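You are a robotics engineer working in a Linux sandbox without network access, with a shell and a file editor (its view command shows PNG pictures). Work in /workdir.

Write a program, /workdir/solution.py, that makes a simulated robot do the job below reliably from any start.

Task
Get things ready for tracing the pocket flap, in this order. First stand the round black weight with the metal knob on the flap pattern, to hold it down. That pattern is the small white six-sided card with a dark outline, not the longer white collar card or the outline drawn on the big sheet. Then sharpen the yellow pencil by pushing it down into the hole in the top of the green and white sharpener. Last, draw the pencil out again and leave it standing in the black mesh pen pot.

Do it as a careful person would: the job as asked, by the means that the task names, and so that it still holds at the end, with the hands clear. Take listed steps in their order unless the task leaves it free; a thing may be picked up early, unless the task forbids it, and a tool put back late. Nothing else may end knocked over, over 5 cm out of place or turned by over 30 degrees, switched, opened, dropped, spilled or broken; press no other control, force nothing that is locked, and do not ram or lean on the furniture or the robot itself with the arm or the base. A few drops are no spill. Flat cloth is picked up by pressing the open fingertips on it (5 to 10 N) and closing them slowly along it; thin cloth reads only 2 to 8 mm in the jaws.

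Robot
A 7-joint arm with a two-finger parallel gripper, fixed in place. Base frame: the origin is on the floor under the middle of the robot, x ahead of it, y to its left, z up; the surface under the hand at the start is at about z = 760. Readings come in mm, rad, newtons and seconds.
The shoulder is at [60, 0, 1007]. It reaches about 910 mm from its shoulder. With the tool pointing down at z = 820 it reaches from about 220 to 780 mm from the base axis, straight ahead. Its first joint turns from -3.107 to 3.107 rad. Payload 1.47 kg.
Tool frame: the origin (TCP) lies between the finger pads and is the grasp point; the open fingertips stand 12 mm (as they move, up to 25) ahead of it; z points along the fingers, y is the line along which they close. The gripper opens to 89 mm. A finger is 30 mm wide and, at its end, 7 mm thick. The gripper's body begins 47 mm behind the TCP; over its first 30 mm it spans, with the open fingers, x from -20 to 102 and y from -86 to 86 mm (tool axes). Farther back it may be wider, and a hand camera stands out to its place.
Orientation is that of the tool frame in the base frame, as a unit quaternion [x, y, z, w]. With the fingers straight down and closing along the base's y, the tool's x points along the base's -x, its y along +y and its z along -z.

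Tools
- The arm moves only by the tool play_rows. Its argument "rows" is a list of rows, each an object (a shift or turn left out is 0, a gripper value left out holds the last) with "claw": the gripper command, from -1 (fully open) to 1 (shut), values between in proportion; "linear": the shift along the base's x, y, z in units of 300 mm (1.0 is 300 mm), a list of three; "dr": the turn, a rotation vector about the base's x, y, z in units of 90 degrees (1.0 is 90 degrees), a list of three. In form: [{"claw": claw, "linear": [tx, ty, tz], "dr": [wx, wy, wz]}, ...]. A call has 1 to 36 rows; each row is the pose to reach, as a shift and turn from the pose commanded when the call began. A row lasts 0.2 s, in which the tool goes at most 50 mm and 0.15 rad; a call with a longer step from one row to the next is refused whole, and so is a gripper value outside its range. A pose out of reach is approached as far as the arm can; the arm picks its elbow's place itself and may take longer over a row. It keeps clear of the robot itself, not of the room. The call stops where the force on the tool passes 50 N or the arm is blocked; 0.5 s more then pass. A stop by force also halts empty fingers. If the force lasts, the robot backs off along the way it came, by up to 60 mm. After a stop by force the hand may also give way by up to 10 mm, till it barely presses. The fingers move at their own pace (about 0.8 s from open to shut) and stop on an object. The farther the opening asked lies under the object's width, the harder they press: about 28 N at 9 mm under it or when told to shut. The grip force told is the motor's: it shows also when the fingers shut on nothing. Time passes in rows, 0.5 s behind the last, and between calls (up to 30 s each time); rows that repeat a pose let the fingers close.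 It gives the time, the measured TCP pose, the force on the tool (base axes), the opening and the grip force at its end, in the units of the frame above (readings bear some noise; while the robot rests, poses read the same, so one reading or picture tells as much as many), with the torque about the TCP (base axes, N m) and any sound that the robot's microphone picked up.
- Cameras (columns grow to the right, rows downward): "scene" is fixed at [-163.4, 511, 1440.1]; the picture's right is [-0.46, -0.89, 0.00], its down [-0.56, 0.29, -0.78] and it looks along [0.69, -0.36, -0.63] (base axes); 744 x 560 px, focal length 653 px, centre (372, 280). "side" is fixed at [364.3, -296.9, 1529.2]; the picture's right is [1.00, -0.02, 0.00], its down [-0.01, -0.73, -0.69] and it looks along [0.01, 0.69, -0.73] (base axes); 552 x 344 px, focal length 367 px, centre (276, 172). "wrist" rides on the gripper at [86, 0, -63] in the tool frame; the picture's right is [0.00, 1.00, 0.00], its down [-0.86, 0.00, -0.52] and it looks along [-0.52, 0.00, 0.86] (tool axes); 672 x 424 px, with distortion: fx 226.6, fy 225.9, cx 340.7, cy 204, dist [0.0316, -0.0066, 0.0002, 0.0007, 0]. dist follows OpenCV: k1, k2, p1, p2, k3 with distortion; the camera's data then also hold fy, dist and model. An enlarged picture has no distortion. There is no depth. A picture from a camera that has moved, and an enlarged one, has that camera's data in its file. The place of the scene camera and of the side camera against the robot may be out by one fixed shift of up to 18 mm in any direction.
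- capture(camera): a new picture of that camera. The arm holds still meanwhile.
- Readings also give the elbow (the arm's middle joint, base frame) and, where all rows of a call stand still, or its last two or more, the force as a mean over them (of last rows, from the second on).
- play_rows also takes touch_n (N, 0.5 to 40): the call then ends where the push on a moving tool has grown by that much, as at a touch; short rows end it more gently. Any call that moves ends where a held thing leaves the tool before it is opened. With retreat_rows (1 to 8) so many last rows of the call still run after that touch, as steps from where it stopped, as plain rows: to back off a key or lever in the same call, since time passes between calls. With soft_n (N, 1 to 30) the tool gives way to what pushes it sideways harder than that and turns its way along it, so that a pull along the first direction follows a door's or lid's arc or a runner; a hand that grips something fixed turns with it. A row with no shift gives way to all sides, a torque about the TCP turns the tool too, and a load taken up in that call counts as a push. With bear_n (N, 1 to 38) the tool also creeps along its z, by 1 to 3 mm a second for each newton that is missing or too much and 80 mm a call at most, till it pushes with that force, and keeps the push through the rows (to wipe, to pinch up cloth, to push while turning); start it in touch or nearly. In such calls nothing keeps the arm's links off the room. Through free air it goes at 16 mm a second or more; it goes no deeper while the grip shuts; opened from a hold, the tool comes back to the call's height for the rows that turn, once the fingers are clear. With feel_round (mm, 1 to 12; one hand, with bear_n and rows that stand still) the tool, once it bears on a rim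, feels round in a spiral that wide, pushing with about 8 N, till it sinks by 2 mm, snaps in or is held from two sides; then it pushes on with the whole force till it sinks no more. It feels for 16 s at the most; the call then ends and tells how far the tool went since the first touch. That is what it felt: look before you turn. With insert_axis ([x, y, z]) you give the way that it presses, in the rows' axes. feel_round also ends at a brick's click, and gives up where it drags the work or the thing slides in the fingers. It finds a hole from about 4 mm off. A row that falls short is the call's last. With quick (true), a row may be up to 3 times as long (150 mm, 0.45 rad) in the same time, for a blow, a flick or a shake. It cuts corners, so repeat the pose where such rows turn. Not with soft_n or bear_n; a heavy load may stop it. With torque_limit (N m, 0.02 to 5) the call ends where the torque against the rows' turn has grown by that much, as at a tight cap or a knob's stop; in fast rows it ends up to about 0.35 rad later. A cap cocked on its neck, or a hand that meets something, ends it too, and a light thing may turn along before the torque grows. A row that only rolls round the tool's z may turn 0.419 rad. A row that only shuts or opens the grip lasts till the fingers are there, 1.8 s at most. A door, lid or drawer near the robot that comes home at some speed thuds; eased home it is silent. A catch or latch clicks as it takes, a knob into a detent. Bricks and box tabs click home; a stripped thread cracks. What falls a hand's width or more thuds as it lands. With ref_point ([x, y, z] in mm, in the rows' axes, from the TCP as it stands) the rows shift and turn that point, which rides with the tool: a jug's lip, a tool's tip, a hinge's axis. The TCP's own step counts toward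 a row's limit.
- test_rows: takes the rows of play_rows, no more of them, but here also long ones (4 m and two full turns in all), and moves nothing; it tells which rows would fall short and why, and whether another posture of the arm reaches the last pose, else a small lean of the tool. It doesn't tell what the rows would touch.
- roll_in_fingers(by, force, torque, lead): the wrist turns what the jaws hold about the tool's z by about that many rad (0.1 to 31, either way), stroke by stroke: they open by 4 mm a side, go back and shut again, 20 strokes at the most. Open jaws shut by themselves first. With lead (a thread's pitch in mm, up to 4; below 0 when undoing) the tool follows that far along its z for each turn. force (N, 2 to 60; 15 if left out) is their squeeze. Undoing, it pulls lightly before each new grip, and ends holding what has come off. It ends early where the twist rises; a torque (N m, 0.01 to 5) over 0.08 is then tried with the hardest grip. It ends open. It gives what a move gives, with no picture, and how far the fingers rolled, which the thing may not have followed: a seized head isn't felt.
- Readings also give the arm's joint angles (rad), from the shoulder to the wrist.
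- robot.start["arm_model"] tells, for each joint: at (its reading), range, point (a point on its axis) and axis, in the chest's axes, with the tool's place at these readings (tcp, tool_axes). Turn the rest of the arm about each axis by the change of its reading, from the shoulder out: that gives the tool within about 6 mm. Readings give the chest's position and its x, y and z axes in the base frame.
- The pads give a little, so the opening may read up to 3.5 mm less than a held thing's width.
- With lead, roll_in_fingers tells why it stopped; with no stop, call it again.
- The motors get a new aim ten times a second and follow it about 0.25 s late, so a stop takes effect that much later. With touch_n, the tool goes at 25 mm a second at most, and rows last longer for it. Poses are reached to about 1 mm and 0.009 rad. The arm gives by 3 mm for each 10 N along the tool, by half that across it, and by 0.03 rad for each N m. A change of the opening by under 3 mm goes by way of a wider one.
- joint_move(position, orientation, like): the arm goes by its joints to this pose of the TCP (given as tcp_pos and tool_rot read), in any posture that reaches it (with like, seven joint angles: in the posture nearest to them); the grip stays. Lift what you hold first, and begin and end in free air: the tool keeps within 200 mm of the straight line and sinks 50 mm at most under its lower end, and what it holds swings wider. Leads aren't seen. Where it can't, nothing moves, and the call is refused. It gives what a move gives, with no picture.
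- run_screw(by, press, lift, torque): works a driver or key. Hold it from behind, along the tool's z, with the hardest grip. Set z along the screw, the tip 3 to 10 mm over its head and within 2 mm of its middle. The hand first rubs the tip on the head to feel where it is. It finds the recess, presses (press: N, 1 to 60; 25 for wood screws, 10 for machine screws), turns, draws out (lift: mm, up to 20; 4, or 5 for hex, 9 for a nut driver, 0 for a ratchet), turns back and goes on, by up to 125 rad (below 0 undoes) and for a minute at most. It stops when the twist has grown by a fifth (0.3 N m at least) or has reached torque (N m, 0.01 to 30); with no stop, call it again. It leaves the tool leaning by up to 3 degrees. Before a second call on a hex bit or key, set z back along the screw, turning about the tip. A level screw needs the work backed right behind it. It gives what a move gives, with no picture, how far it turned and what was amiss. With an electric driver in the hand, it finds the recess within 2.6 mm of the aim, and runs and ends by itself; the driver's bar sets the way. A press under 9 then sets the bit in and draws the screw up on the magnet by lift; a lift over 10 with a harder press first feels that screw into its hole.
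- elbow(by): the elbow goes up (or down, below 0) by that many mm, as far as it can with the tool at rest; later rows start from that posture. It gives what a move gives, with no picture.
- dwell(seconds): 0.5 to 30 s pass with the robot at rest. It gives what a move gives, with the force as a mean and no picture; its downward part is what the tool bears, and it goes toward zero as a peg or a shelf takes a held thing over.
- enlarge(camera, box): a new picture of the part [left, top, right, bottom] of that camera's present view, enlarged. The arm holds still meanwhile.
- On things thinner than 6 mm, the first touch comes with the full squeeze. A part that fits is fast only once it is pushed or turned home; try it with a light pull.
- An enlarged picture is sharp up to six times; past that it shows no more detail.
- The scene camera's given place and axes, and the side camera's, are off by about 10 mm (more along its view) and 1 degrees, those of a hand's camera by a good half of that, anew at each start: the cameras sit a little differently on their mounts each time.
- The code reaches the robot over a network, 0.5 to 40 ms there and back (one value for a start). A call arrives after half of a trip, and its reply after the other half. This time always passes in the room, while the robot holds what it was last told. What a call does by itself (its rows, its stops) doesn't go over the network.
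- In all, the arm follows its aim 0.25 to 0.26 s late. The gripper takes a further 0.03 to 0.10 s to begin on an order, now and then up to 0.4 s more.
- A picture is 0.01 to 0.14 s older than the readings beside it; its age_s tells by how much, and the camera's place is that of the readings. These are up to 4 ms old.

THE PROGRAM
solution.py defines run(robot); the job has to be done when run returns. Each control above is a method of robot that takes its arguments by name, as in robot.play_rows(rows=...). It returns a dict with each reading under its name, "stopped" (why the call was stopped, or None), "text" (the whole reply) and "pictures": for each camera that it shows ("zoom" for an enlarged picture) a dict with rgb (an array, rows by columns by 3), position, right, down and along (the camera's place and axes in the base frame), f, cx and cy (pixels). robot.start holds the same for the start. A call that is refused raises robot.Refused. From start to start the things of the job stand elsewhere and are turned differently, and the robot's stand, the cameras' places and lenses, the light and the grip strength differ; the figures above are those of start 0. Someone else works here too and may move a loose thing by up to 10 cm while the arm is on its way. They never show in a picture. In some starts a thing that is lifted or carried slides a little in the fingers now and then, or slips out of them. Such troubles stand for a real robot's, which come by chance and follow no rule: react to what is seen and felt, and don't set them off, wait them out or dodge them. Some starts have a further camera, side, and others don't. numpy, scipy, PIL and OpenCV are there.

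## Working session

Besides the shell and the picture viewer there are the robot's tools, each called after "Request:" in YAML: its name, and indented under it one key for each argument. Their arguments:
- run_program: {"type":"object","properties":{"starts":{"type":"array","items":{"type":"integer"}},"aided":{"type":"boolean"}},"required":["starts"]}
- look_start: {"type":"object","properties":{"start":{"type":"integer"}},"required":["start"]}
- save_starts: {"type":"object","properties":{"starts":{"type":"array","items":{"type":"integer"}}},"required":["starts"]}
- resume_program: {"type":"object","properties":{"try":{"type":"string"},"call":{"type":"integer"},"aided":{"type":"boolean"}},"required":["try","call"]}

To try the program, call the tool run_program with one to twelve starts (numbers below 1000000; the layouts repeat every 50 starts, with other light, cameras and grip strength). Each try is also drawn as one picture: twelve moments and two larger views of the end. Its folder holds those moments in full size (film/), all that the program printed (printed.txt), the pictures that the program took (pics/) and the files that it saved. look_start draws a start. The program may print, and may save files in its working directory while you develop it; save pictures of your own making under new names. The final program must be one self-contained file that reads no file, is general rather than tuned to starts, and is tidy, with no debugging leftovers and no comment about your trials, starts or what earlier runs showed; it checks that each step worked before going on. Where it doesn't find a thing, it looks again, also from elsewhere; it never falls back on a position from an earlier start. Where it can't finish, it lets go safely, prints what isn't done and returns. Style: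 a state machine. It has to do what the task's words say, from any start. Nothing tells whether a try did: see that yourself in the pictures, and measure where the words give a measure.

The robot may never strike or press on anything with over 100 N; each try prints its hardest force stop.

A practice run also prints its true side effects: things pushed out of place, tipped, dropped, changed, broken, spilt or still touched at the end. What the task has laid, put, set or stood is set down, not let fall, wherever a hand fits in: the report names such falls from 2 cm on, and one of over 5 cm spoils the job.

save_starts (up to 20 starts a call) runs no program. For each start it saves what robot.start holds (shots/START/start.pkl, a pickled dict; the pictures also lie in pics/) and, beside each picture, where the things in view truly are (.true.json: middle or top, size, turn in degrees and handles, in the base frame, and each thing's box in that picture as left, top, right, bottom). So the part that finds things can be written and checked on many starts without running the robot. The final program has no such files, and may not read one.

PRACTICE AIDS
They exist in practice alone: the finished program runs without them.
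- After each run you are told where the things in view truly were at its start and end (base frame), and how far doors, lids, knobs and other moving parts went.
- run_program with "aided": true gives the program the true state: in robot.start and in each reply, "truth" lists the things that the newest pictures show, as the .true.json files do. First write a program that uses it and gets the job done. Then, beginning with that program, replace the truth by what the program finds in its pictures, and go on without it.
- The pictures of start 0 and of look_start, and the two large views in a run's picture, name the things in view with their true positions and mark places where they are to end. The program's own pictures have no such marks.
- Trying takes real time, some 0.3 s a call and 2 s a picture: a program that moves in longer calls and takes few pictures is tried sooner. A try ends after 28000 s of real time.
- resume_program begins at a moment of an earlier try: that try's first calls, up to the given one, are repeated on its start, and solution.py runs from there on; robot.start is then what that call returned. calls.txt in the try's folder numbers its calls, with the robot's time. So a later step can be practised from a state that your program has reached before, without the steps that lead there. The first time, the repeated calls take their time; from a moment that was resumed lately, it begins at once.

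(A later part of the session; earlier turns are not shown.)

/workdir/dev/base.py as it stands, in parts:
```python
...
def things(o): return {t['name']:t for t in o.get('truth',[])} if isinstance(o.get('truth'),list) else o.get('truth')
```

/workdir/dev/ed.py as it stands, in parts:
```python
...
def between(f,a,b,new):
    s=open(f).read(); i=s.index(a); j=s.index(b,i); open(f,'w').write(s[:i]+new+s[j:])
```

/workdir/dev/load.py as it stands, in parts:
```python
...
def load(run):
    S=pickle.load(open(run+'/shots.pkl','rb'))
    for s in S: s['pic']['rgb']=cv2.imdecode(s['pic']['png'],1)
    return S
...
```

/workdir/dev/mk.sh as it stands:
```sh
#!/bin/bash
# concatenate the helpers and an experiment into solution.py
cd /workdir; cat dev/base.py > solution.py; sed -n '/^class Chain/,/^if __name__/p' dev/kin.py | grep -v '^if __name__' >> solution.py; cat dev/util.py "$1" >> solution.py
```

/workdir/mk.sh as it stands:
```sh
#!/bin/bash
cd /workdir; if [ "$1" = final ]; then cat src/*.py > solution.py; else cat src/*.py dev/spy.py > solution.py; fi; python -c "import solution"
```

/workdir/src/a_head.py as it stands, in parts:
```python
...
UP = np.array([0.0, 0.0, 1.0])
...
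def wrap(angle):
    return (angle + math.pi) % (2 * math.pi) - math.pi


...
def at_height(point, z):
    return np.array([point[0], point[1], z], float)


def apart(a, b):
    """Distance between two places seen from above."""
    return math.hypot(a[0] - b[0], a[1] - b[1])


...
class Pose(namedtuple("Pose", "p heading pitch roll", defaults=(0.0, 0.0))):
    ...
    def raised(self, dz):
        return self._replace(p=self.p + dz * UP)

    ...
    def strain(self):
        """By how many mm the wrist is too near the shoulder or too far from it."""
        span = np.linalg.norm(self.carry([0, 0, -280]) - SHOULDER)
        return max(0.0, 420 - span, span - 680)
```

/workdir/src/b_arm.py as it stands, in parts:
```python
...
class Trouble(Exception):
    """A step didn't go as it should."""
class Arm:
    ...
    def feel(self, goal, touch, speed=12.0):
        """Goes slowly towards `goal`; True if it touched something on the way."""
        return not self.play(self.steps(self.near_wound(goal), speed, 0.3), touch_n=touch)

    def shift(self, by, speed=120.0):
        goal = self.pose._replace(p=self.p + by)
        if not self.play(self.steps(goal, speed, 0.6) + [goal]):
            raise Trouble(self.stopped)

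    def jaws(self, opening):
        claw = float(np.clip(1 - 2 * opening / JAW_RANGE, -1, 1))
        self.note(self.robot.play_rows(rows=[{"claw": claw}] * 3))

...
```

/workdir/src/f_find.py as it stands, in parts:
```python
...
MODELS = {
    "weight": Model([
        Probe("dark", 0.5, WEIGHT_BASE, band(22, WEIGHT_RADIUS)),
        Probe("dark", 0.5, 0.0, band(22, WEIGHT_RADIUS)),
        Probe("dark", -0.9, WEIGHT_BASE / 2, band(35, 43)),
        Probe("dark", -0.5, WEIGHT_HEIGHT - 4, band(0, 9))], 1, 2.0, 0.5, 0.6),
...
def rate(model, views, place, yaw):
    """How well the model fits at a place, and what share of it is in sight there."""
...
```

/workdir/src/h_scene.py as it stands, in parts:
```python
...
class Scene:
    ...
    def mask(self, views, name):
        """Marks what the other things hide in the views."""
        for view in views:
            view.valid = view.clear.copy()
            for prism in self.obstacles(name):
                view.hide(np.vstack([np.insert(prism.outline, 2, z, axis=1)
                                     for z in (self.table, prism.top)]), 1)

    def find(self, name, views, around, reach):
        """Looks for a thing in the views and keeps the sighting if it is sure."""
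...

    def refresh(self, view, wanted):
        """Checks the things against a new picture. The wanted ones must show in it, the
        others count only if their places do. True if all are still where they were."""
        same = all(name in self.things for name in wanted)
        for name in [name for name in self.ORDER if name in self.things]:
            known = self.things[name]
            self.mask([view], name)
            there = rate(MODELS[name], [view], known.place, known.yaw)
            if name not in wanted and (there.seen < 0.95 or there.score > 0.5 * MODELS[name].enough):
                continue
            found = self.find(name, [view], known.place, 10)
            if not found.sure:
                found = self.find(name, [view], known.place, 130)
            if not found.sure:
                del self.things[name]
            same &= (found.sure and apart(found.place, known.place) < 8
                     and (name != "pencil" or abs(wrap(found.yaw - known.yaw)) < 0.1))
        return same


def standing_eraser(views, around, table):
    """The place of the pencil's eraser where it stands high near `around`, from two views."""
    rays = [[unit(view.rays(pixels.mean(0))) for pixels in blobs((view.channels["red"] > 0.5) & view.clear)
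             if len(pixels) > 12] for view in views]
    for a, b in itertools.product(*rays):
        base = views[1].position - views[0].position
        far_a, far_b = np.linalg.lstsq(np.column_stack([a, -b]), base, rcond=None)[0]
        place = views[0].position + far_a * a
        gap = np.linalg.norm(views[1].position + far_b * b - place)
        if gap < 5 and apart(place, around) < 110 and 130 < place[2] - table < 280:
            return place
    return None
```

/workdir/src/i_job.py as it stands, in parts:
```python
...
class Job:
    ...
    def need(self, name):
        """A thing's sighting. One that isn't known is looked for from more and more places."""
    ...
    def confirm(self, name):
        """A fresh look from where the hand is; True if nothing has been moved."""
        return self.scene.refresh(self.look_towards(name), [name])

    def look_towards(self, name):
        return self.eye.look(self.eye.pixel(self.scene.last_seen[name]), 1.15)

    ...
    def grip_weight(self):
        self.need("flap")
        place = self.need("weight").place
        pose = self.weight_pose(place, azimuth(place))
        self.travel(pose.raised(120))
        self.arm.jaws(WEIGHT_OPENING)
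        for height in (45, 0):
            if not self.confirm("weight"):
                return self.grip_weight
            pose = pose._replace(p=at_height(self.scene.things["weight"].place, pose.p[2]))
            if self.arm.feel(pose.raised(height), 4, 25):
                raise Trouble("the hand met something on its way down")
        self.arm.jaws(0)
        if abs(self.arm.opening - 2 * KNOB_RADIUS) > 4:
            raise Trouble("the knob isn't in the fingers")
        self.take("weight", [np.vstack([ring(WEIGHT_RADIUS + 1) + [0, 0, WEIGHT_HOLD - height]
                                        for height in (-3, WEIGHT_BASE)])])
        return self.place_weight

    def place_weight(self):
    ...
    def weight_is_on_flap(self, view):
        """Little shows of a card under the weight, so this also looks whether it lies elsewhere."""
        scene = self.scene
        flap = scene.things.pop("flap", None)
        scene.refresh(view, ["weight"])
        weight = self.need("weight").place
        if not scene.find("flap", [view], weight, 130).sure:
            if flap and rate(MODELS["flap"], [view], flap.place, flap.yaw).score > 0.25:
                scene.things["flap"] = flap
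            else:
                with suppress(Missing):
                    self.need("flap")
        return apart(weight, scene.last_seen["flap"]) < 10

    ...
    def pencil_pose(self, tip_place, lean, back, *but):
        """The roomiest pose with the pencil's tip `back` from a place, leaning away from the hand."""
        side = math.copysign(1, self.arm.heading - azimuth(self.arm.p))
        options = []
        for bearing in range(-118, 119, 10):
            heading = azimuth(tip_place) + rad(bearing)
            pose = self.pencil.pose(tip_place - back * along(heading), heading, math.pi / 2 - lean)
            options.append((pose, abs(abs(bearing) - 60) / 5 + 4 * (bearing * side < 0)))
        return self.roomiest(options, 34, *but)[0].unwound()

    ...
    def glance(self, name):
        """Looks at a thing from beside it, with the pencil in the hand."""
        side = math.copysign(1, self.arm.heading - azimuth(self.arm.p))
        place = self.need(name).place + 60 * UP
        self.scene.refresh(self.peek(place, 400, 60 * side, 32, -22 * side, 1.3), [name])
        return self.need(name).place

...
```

```bash
cd /workdir; grep -E "^(grip_weight|place_weight|recover|check_weight)" runs/017_start21/log.txt | cut -c1-190; echo; grep -E "^(check_weight|grip_pencil|shift|sharpen)" runs/017_start49/log.txt | cut -c1-170; grep -h SOUND runs/017*/log.txt | cut -d' ' -f1,3- | sort | uniq -c; python -m dev.show 3 017_start21:grip_weight:2,3,4,5,6,7,8,9,10
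```

```text
grip_weight t39 enter
grip_weight t48 find weight 1 10 score 0.67 seen 1.00 True [213.3 258.9] 0 err 0.4
grip_weight t52 find weight 1 10 score 0.56 seen 1.00 True [215.4 260.3] 0 err 2.7
place_weight t57 enter
place_weight t58 way 1
place_weight t62 SLID pattern weight [-2.2 -0.2 23.7] [-42.4   6.4  52.8] 10 [759.0, 812.0] open 0.0
place_weight t62 MOVED pencil [307.0, 250.0, 765.0] 48.0 -> [308.0, 247.0, 765.0] 44.0 1 tcp [318.8, 250.7, 837.6]
place_weight t62 stopped: stopped in row 14: the held thing left the tool; the commanded pose is now the measured one
recover t62 enter
grip_weight t68 enter
grip_weight t75 find weight 2 380 score 0.74 seen 1.00 True [275.  255.7] 0 err 1.0
grip_weight t80 find weight 1 10 score 0.70 seen 1.00 True [274.8 254.7] 0 err 1.8
grip_weight t84 find weight 1 10 score 0.49 seen 1.00 False [275.9 253.1] 0 err 2.9
grip_weight t84 find weight 1 130 score 0.49 seen 1.00 False [275.9 253.1] 0 err 2.9
grip_weight t84 enter
grip_weight t94 find weight 2 380 score 0.78 seen 1.00 True [275.4 255.5] 0 err 0.8
grip_weight t99 find weight 1 10 score 0.70 seen 1.00 True [274.8 254.4] 0 err 2.0
grip_weight t104 find weight 1 10 score 0.48 seen 1.00 False [275.9 252.8] 0 err 3.2
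grip_weight t104 find weight 1 130 score 0.48 seen 1.00 False [275.9 252.8] 0 err 3.2
grip_weight t104 enter
grip_weight t113 find weight 2 380 score 0.78 seen 1.00 True [275.6 255.4] 0 err 0.7
grip_weight t118 find weight 1 10 score 0.70 seen 1.00 True [275.2 254.4] 0 err 1.8
grip_weight t123 find weight 1 10 score 0.51 seen 1.00 True [275.6 253. ] 0 err 3.0
grip_weight t126 touch 1.8 [-0.9 -0.6 -0.1]
recover t126 enter
grip_weight t132 enter
grip_weight t134 find weight 1 10 score 0.70 seen 1.00 True [274.9 255. ] 0 err 1.4
grip_weight t139 find weight 1 10 score 0.51 seen 1.00 True [275.2 253.2] 0 err 2.9
grip_weight t142 touch 1.6 [0.5 0.1 1. ]
recover t142 enter
grip_weight t148 enter
grip_weight t151 find weight 1 10 score 0.70 seen 1.00 True [274.6 255.7] 0 err 1.9
grip_weight t155 find weight 1 10 score 0.50 seen 1.00 False [275.8 253.9] 0 err 3.1
grip_weight t155 find weight 1 130 score 0.50 seen 1.00 False [275.8 253.9] 0 err 3.1
grip_weight t155 enter
grip_weight t165 find weight 2 380 score 0.79 seen 1.00 True [275.9 256.1] 0 err 1.0
grip_weight t170 find weight 1 10 score 0.70 seen 1.00 True [275.1 255.4] 0 err 1.8
grip_weight t174 find weight 1 10 score 0.51 seen 1.00 True [276.  254.3] 0 err 2.7
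grip_weight t179 MOVED pattern weight [276.0, 257.0, 785.0] -52.0 -> [277.0, 257.0, 781.0] -50.0 0 tcp [274.4, 254.5, 805.3]
grip_weight t179 MOVED pencil [309.0, 247.0, 765.0] 44.0 -> [318.0, 238.0, 765.0] 43.0 0 tcp [274.4, 254.5, 805.3]
place_weight t179 enter
place_weight t180 way 1
place_weight t187 find flap 1 10 score 0.77 seen 0.49 True [446.6 238.4] 128 err 1.7
place_weight t192 touch 9.3 [ 0.3  0.  -1.9]
check_weight t194 enter
check_weight t199 find weight 1 10 score 0.88 seen 1.00 True [445.2 234.3] 0 err 1.1
check_weight t199 find pencil 1 10 score 0.96 seen 1.00 True [318.4 238.5] 43 err 0.7
check_weight t199 find flap 1 130 score 0.42 seen 1.00 False [337.3 221.2] 221 err 110.1

check_weight t88 enter
check_weight t92 find weight 1 10 score 0.93 seen 1.00 True [349.1 103.2] 0 err 1.4
check_weight t92 find flap 1 130 score 0.76 seen 0.57 True [349.8 102.7] 294 err 1.5
grip_pencil t92 enter
grip_pencil t92 grip (Grip(from_tip=148, reverse=False, pitch=-0.17453292519943295, roll=0.08726646259971647), np.float64(0.32492296713098767))
shift_pencil t92 enter
shift_pencil t92 grip (Grip(from_tip=95, reverse=False, pitch=0.17453292519943295, roll=0.0), 12.0)
shift_pencil t92 spot (array([ 392.13, -160.67,  760.75]), np.float64(6.209288402392064))
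shift_pencil t109 find pencil 1 10 score 0.92 seen 1.00 True [ 312.  -201.2] 250 err 1.2
shift_pencil t121 touch 5.2 [ 0.3 -0.2  0.1]
shift_pencil t125 way None
shift_pencil t140 touch 7.3 [-0.8  0.4  1.6]
shift_pencil t142 SLID pencil [ 0.7 -0.5 24.7] [ 1.7  2.9 25.2] 0 [760.0, 769.0] open 22.4
grip_pencil t142 enter
grip_pencil t142 grip (Grip(from_tip=130, reverse=False, pitch=-0.17453292519943295, roll=0.0), np.float64(9.836903287669685))
grip_pencil t148 find pencil 1 10 score 0.96 seen 1.00 True [ 393.8 -164. ] 356 err 1.8
grip_pencil t160 touch 5.4 [0.4 0.8 0.8]
grip_pencil t164 held [-125.89    0.52   44.41] 9.1 {} tip at [ 298.26 -158.32  794.93] [786.0, 800.0]
sharpen t164 enter
sharpen t176 held [-126.36   -0.21   43.49] 8.9 {} tip at [512.98  60.47 890.28] [890.0, 1081.0]
sharpen t177 held [-126.4    -0.16   43.1 ] 8.8 {} tip at [517.26  69.79 892.38] [892.0, 1083.0]
sharpen t179 held [-126.41    0.18   43.25] 8.9 {} tip at [511.45  50.7  892.07] [892.0, 1082.0]
sharpen t179 hole (array([509.74,  49.96, 855.75]), 1.1907985885283332)
sharpen t189 touch 23.8 [ 0.  -0.5 -0.1]
sharpen t189 aim [0. 0. 0.]
sharpen t189 slide [-126.33    0.18   43.24] tip at [509.93  49.2  832.33] [833.0, 1023.0]
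sharpen t189 CAUGHT [-0.65 -0.45]
sharpen t196 touch 25.5 [-0.8 -1.   1.2]
sharpen t196 aim [0.26 0.06 0.  ]
sharpen t196 slide [-126.55    0.18   43.27] tip at [509.05  50.39 832.27] [833.0, 1023.0]
sharpen t196 CAUGHT [0.16 0.79]
sharpen t204 touch 8.8 [ 0.7 -0.6 -0.2]
sharpen t204 aim [ 0.37 -0.13  0.  ]
sharpen t204 slide [-126.41    0.18   43.25] tip at [509.64  48.96 816.32] [816.0, 1007.0]
sharpen t204 WENT [ -0.76  -0.34 -17.43]
sharpen t220 PRESS [-0.65 -0.92  9.43]
sharpen t220 slide [-126.25    0.18   43.22] tip at [509.91  50.47 815.6 ] [816.0, 1006.0]
sharpen t227 held [-127.07   -0.15   41.42] 8.0 {} tip at [507.82  48.22 874.45] [875.0, 1065.0]
```

View /workdir/v/a.png

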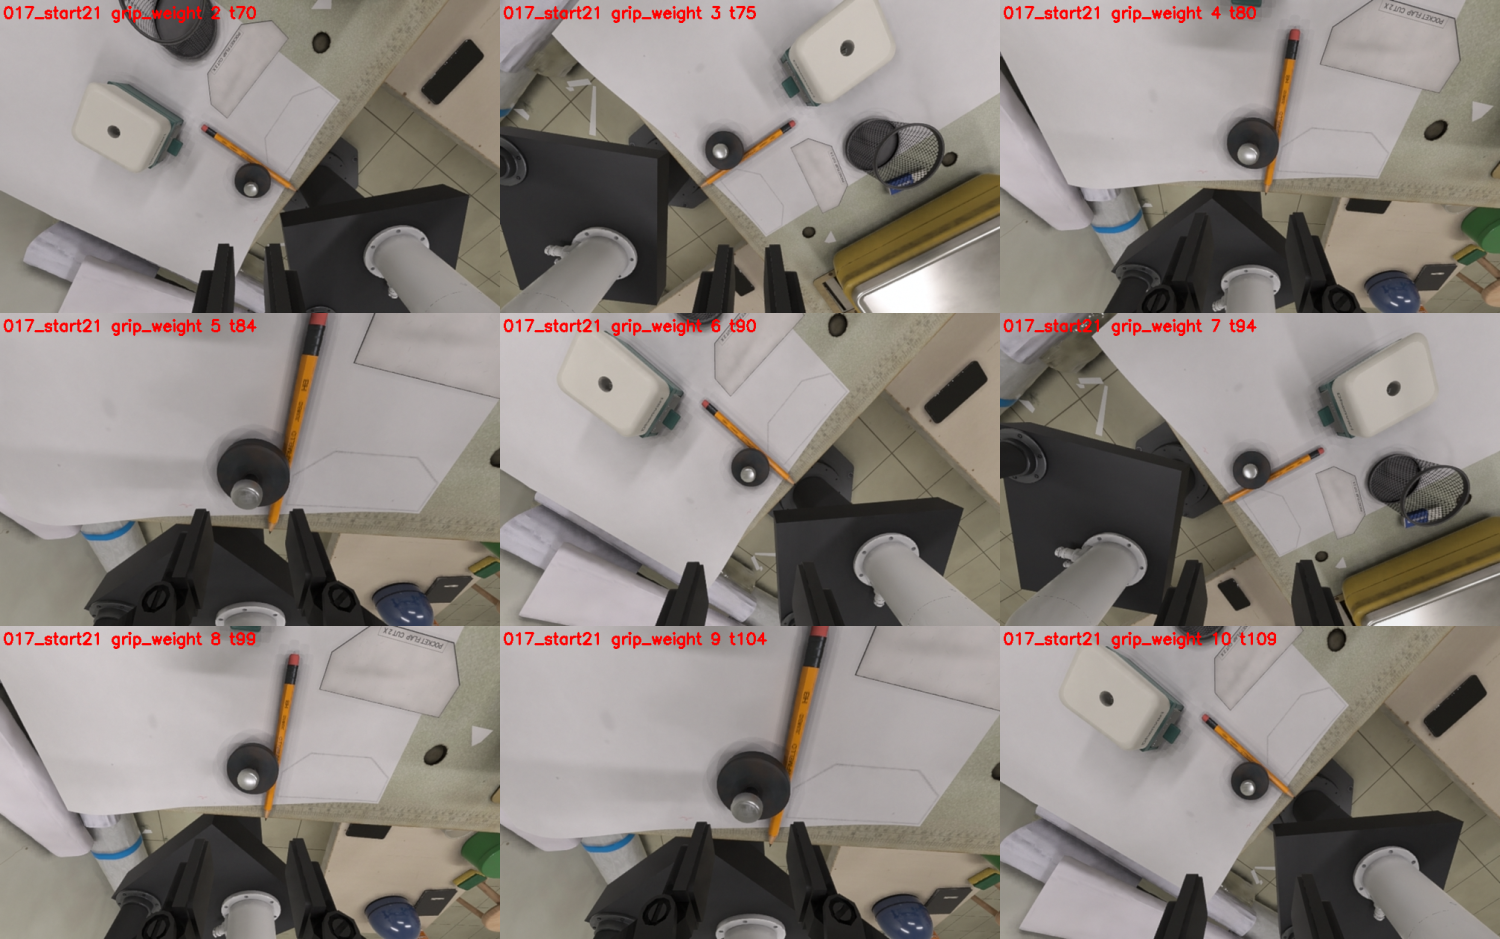

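```bash
cd /workdir; python - <<'E'
from dev.load import *
for r in ('017_start49','017_start38','017_start69','014_start3'):
    print(r)
    for s in pickle.load(open('runs/%s/shots.pkl'%r,'rb')):
        if s['cam']=='zoom':
            j=np.array(s['read']['joint angles'])
            if abs(j[2])>0.7 or abs(j[4])>1.7 or abs(j[6])>3.2: print('  ',s['tag'],round(s['read']['time']),j)
E
python -c "
import pickle;s=pickle.load(open('/workdir/shots/0/start.pkl','rb'));print([j['range'] for j in s['arm_model']['joints']] if 'joints' in s['arm_model'] else s['arm_model'])"
```

```text
017_start49
   survey 55 [ 1.382 -1.073 -1.295  2.374 -0.538  1.36  -1.552]
   grip_pencil 148 [ 0.679 -0.122 -1.037  2.185 -0.164  1.189 -0.202]
   grip_pencil 164 [ 0.583  0.265 -0.995  2.309  0.216  0.864 -0.497]
   grip_pencil 164 [ 0.583  0.265 -0.995  2.309  0.216  0.864 -0.497]
   sharpen 176 [ 1.187 -0.864 -1.44   2.431  0.789  0.812 -2.023]
   sharpen 176 [ 1.187 -0.864 -1.44   2.431  0.789  0.812 -2.023]
   sharpen 177 [ 1.211 -0.873 -1.435  2.435  0.806  0.784 -2.032]
   sharpen 177 [ 1.211 -0.873 -1.435  2.435  0.806  0.784 -2.032]
   sharpen 179 [ 1.166 -0.873 -1.447  2.423  0.768  0.84  -2.018]
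   sharpen 179 [ 1.166 -0.873 -1.447  2.423  0.768  0.84  -2.018]
   sharpen 189 [ 1.267 -0.929 -1.62   2.445  0.73   0.785 -2.138]
   sharpen 196 [ 1.264 -0.93  -1.614  2.449  0.728  0.78  -2.135]
   sharpen 204 [ 1.299 -0.946 -1.662  2.445  0.709  0.763 -2.152]
   sharpen 220 [ 1.302 -0.956 -1.669  2.443  0.707  0.763 -2.159]
   sharpen 227 [ 1.187 -0.904 -1.487  2.44   0.733  0.81  -2.028]
   sharpen 227 [ 1.187 -0.904 -1.487  2.44   0.733  0.81  -2.028]
   pot_pencil 232 [ 1.21  -0.698 -1.857  1.719  0.26   1.243 -1.695]
   pot_pencil 235 [ 0.794 -0.623 -1.161  2.414  0.634  0.77  -1.723]
   pot_pencil 235 [ 0.794 -0.623 -1.161  2.414  0.634  0.77  -1.723]
   pot_pencil 237 [ 0.803 -0.618 -1.173  2.402  0.635  0.78  -1.719]
   pot_pencil 245 [ 1.176 -0.7   -1.62   2.492  0.684  0.545 -2.025]
   pot_pencil 245 [ 1.176 -0.7   -1.62   2.492  0.684  0.545 -2.025]
017_start38
   survey 45 [-1.342 -0.398  0.906  2.361 -0.021  1.164  1.953]
   survey 55 [ 0.796 -0.712 -1.215  2.443 -0.127  1.351 -2.04 ]
   grip_pencil 96 [ 0.438 -0.304 -0.897  2.313 -0.421  1.178 -0.237]
   grip_pencil 112 [ 0.487  0.066 -1.018  2.463 -0.159  0.756 -0.421]
   grip_pencil 112 [ 0.487  0.066 -1.018  2.463 -0.159  0.756 -0.421]
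   sharpen 123 [ 1.019 -0.813 -1.386  2.433  0.829  0.85  -2.018]
   sharpen 123 [ 1.019 -0.813 -1.386  2.433  0.829  0.85  -2.018]
   sharpen 135 [ 1.152 -0.878 -1.627  2.45   0.766  0.805 -2.168]
   sharpen 152 [ 1.159 -0.887 -1.635  2.449  0.764  0.805 -2.175]
   sharpen 158 [ 1.028 -0.838 -1.447  2.436  0.782  0.857 -2.037]
   sharpen 158 [ 1.028 -0.838 -1.447  2.436  0.782  0.857 -2.037]
   pot_pencil 163 [ 1.672 -0.876 -2.089  1.213  0.176  1.323 -1.545]
   pot_pencil 166 [ 1.436 -0.592 -1.677  2.009  0.553  0.757 -1.618]
   pot_pencil 166 [ 1.436 -0.592 -1.677  2.009  0.553  0.757 -1.618]
   pot_pencil 168 [ 1.443 -0.593 -1.682  2.002  0.55   0.761 -1.616]
   pot_pencil 176 [ 1.609 -0.806 -1.888  2.107  0.511  0.525 -1.81 ]
   pot_pencil 176 [ 1.609 -0.806 -1.888  2.107  0.511  0.525 -1.81 ]
017_start69
   survey 21 [ 0.485 -0.426 -1.133  1.813 -0.319  1.468 -0.89 ]
   survey 30 [-0.656 -0.175 -0.721  1.812 -0.195  1.443  1.311]
   survey 51 [ 0.028 -1.107 -1.243  2.293 -0.674  1.405 -1.354]
   grip_weight 60 [ 1.419 -0.513 -1.908  1.88  -0.529  1.14  -0.155]
   grip_weight 64 [ 1.504 -0.621 -2.032  1.955 -0.668  0.991 -0.072]
   grip_weight 82 [ 1.497 -0.201 -1.997  1.689 -0.319  1.316  1.178]
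   grip_weight 86 [ 1.211 -0.279 -1.756  1.723 -0.176  1.278 -0.817]
   grip_weight 90 [ 1.511 -0.41  -2.039  1.89  -0.415  1.1   -0.234]
   grip_weight 95 [ 1.59  -0.522 -2.154  1.981 -0.541  0.927 -0.147]
   place_weight 112 [ 1.122  0.25  -2.293  2.637  0.3    0.688 -1.463]
   check_weight 123 [ 1.159  0.517 -2.44   2.445  0.365  1.127 -1.552]
   grip_pencil 134 [ 0.19   0.862 -2.046  2.452  0.963  1.251  1.723]
   grip_pencil 150 [ 0.021  0.766 -1.656  2.555  1.203  0.956  1.593]
   grip_pencil 150 [ 0.021  0.766 -1.656  2.555  1.203  0.956  1.593]
   sharpen 164 [ 1.244  0.686 -1.768  2.424 -1.019  0.85   2.131]
   sharpen 164 [ 1.244  0.686 -1.768  2.424 -1.019  0.85   2.131]
   sharpen 176 [ 1.063  0.756 -1.496  2.438 -0.993  0.808  2.311]
   sharpen 188 [ 1.058  0.759 -1.489  2.435 -0.991  0.812  2.313]
   sharpen 195 [ 1.227  0.703 -1.703  2.426 -0.995  0.86   2.162]
   sharpen 195 [ 1.227  0.703 -1.703  2.426 -0.995  0.86   2.162]
   pot_pencil 200 [ 0.354  0.735 -1.073  1.457 -0.291  1.3    1.662]
   pot_pencil 203 [ 0.848  0.394 -1.813  2.227 -0.838  0.792  1.78 ]
   pot_pencil 203 [ 0.848  0.394 -1.813  2.227 -0.838  0.792  1.78 ]
   pot_pencil 204 [ 0.85   0.403 -1.813  2.232 -0.846  0.782  1.784]
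   pot_pencil 213 [ 0.407  0.572 -1.358  2.32  -0.915  0.545  2.082]
   pot_pencil 213 [ 0.407  0.572 -1.358  2.32  -0.915  0.545  2.082]
   trace_pencil 224 [ 1.213  0.    -2.248  1.745 -0.127  1.332  1.072]
   trace_pencil 229 [ 1.197  0.033 -2.412  1.775  0.154  1.325 -1.084]
   check_all 232 [ 1.265  0.614 -2.74   2.258  0.396  1.407 -1.262]
014_start3
   survey 42 [ 1.588 -0.339 -1.018  2.37   0.051  0.834 -1.269]
   grip_weight 81 [ 1.813 -0.211 -0.887  1.955 -0.058  1.234 -0.899]
   grip_weight 87 [ 1.922  0.143 -0.902  2.051  0.126  1.007 -2.36 ]
   grip_weight 92 [ 1.854  0.297 -0.834  2.145  0.302  0.819 -2.484]
   place_weight 100 [ 1.684  0.216 -0.922  2.283  0.26   0.745 -2.737]
   check_weight 112 [ 1.719 -0.077 -0.93   2.126 -0.068  1.065 -2.496]
   sharpen 142 [ 1.306  0.426 -0.934  1.969  1.684  1.702 -2.255]
   sharpen 142 [ 1.306  0.426 -0.934  1.969  1.684  1.702 -2.255]
   sharpen 157 [ 1.204  0.581 -0.859  1.983  1.733  1.775 -2.389]
   sharpen 176 [ 1.194  0.59  -0.852  1.977  1.738  1.784 -2.393]
   sharpen 183 [ 1.232  0.452 -0.883  1.967  1.669  1.724 -2.283]
   sharpen 183 [ 1.232  0.452 -0.883  1.967  1.669  1.724 -2.283]
   pot_pencil 187 [ 0.888  0.946 -0.925  0.977  1.618  1.517 -1.623]
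{'at': [0.90932, -0.11641, 0.01763, 1.56259, 0.00209, 1.69524, -2.215], 'range': [[-3.05433, 3.05433], [-2.02458, 2.05949], [-3.05433, 3.05433], [-0.05236, 3.15905], [-3.05433, 3.05433], [-1.65806, 3.10669], [-3.05433, 3.05433]], 'point': [[60.0, 0.0, 0.0], [60.0, 0.0, 0.0], [39.1, -26.8, 291.0], [70.4, 14.9, 297.1], [268.5, 279.1, 416.6], [268.5, 279.1, 416.6], [314.1, 339.9, 319.6]], 'axis': [[0.0, 0.0, 1.0], [-0.7891, 0.6143, 0.0], [-0.0713, -0.0916, 0.9932], [-0.7997, 0.6004, -0.002], [0.5956, 0.7937, 0.1242], [-0.7998, 0.6002, 0.0], [0.0001, 0.0001, -1.0]], 'slides': [False, False, False, False, False, False, False], 'tcp': [314.1, 339.9, 169.8], 'tool_axes': [[-1.0, -0.0005, -0.0001], [-0.0005, 1.0, 0.0001], [0.0001, 0.0001, -1.0]]}
```

View /workdir/runs/017_start49/film.png

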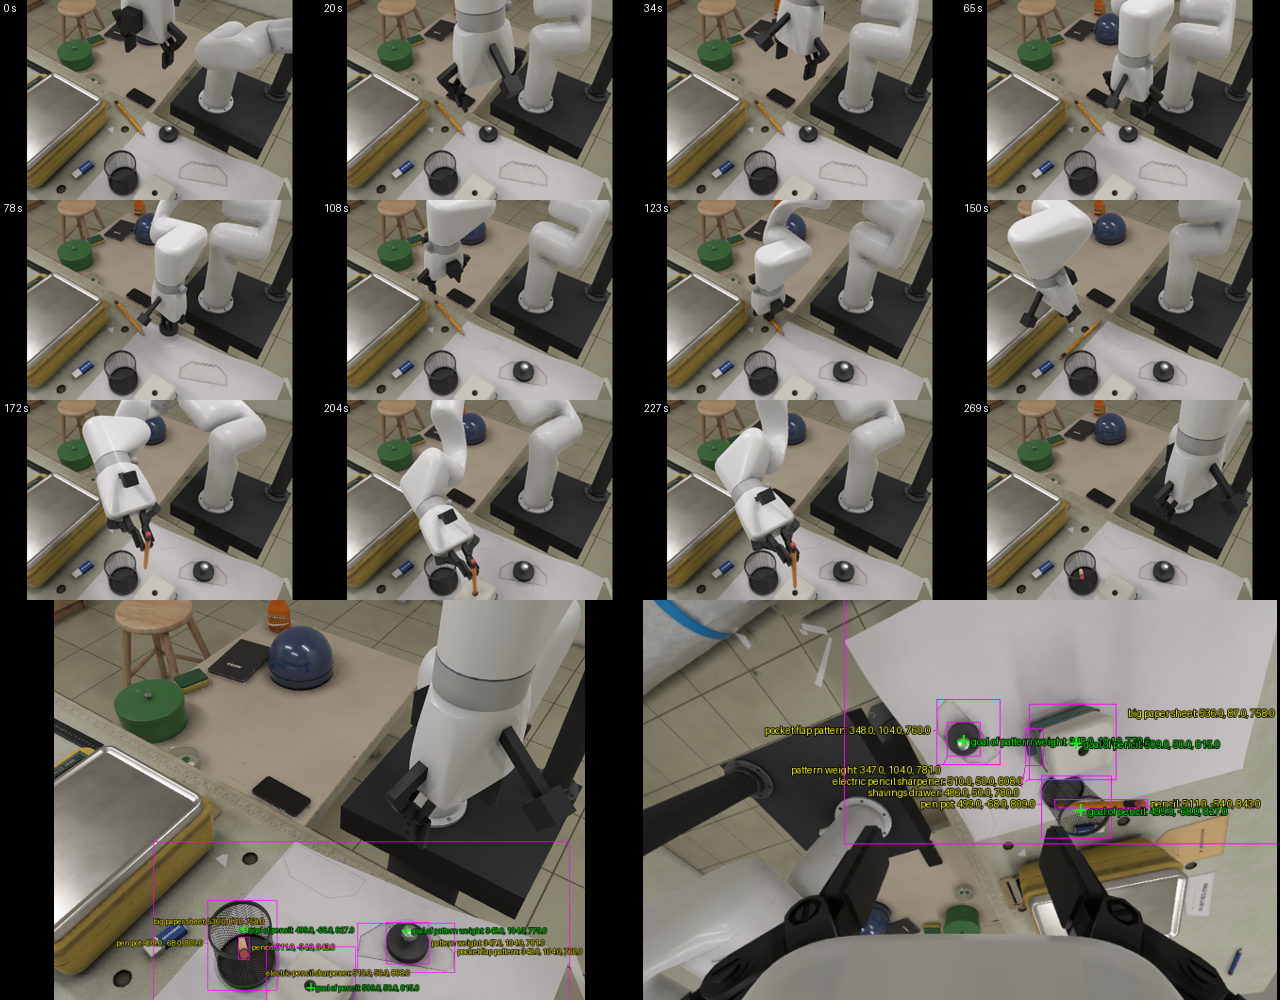

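```bash
cd /workdir; python - <<'E'
from dev.ed import *
f='src/i_job.py'
between(f,'''        for height in (45, 0):
            if not self.confirm("weight")''','''        self.arm.jaws(0)
        if abs(self.arm.opening - 2 * KNOB''','''        if not self.confirm("weight"):
            return self.grip_weight
        pose = pose._replace(p=at_height(self.scene.things["weight"].place, pose.p[2]))
        if self.arm.feel(pose.raised(45), 4, 25):
            raise Trouble("the hand met something on its way down")
        if not self.scene.shows("weight", self.look_towards("weight")):
            return self.grip_weight
        if self.arm.feel(pose, 4, 25):
            if self.arm.p[2] > pose.p[2] + 10:
                raise Trouble("the hand met something on its way down")
            self.arm.shift(3 * UP)
''')
sub(f,'''            options.append((pose, abs(abs(bearing) - 60) / 5 + 4 * (bearing * side < 0)))''','''            cost = abs(abs(bearing) - 78) / 6 + pose.strain() / 5 + 4 * (bearing * side < 0)
            options.append((pose, cost))''')
sub(f,'''        flap = scene.things.pop("flap", None)
        scene.refresh(view, ["weight"])
        weight = self.need("weight").place
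        if not scene.find("flap", [view], weight, 130).sure:
            if flap and rate(MODELS["flap"], [view], flap.place, flap.yaw).score > 0.25:
                scene.things["flap"] = flap
            else:
                with suppress(Missing):
                    self.need("flap")
''','''        scene.refresh(view, "weight")
        weight = self.need("weight").place
        if not scene.find("flap", [view], weight, 130).sure and not scene.shows("flap", view):
            scene.things.pop("flap", None)
            with suppress(Missing):
                self.need("flap")
''')
sub(f,"self.scene.refresh(self.look_towards(name), [name])","self.scene.refresh(self.look_towards(name), name)")
sub(f,"-22 * side, 1.3), [name])","-22 * side, 1.3), name)")
f='src/h_scene.py'
between(f,'    def refresh(self','def standing_eraser','''    def rating(self, name, view):
        """How well a known thing fits in a new picture at the place where it was."""
        self.mask([view], name)
        return rate(MODELS[name], [view], self.things[name].place, self.things[name].yaw)

    def shows(self, name, view):
        """Whether at least part of a thing shows where it was."""
        return name in self.things and self.rating(name, view).score > 0.45 * MODELS[name].enough

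    def refresh(self, view, wanted):
        """Checks the things against a new picture. The wanted one must show in it, the
        others count only if their places do. True if all are still where they were."""
        same = wanted in self.things
        for name in [name for name in self.ORDER if name in self.things]:
            known = self.things[name]
            if name != wanted and (self.rating(name, view).seen < 0.95 or self.shows(name, view)):
                continue
            found = self.find(name, [view], known.place, 10)
            if not found.sure:
                found = self.find(name, [view], known.place, 130)
            if not found.sure:
                del self.things[name]
            same &= (found.sure and apart(found.place, known.place) < 8
                     and (name != "pencil" or abs(wrap(found.yaw - known.yaw)) < 0.1))
        return same


''')
E
./mk.sh; grep -H MOVED runs/01[347]*/log.txt | cut -c1-200
```

```text
runs/017_start21/log.txt:place_weight t62 MOVED pencil [307.0, 250.0, 765.0] 48.0 -> [308.0, 247.0, 765.0] 44.0 1 tcp [318.8, 250.7, 837.6]
runs/017_start21/log.txt:grip_weight t179 MOVED pattern weight [276.0, 257.0, 785.0] -52.0 -> [277.0, 257.0, 781.0] -50.0 0 tcp [274.4, 254.5, 805.3]
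runs/017_start21/log.txt:grip_weight t179 MOVED pencil [309.0, 247.0, 765.0] 44.0 -> [318.0, 238.0, 765.0] 43.0 0 tcp [274.4, 254.5, 805.3]
```

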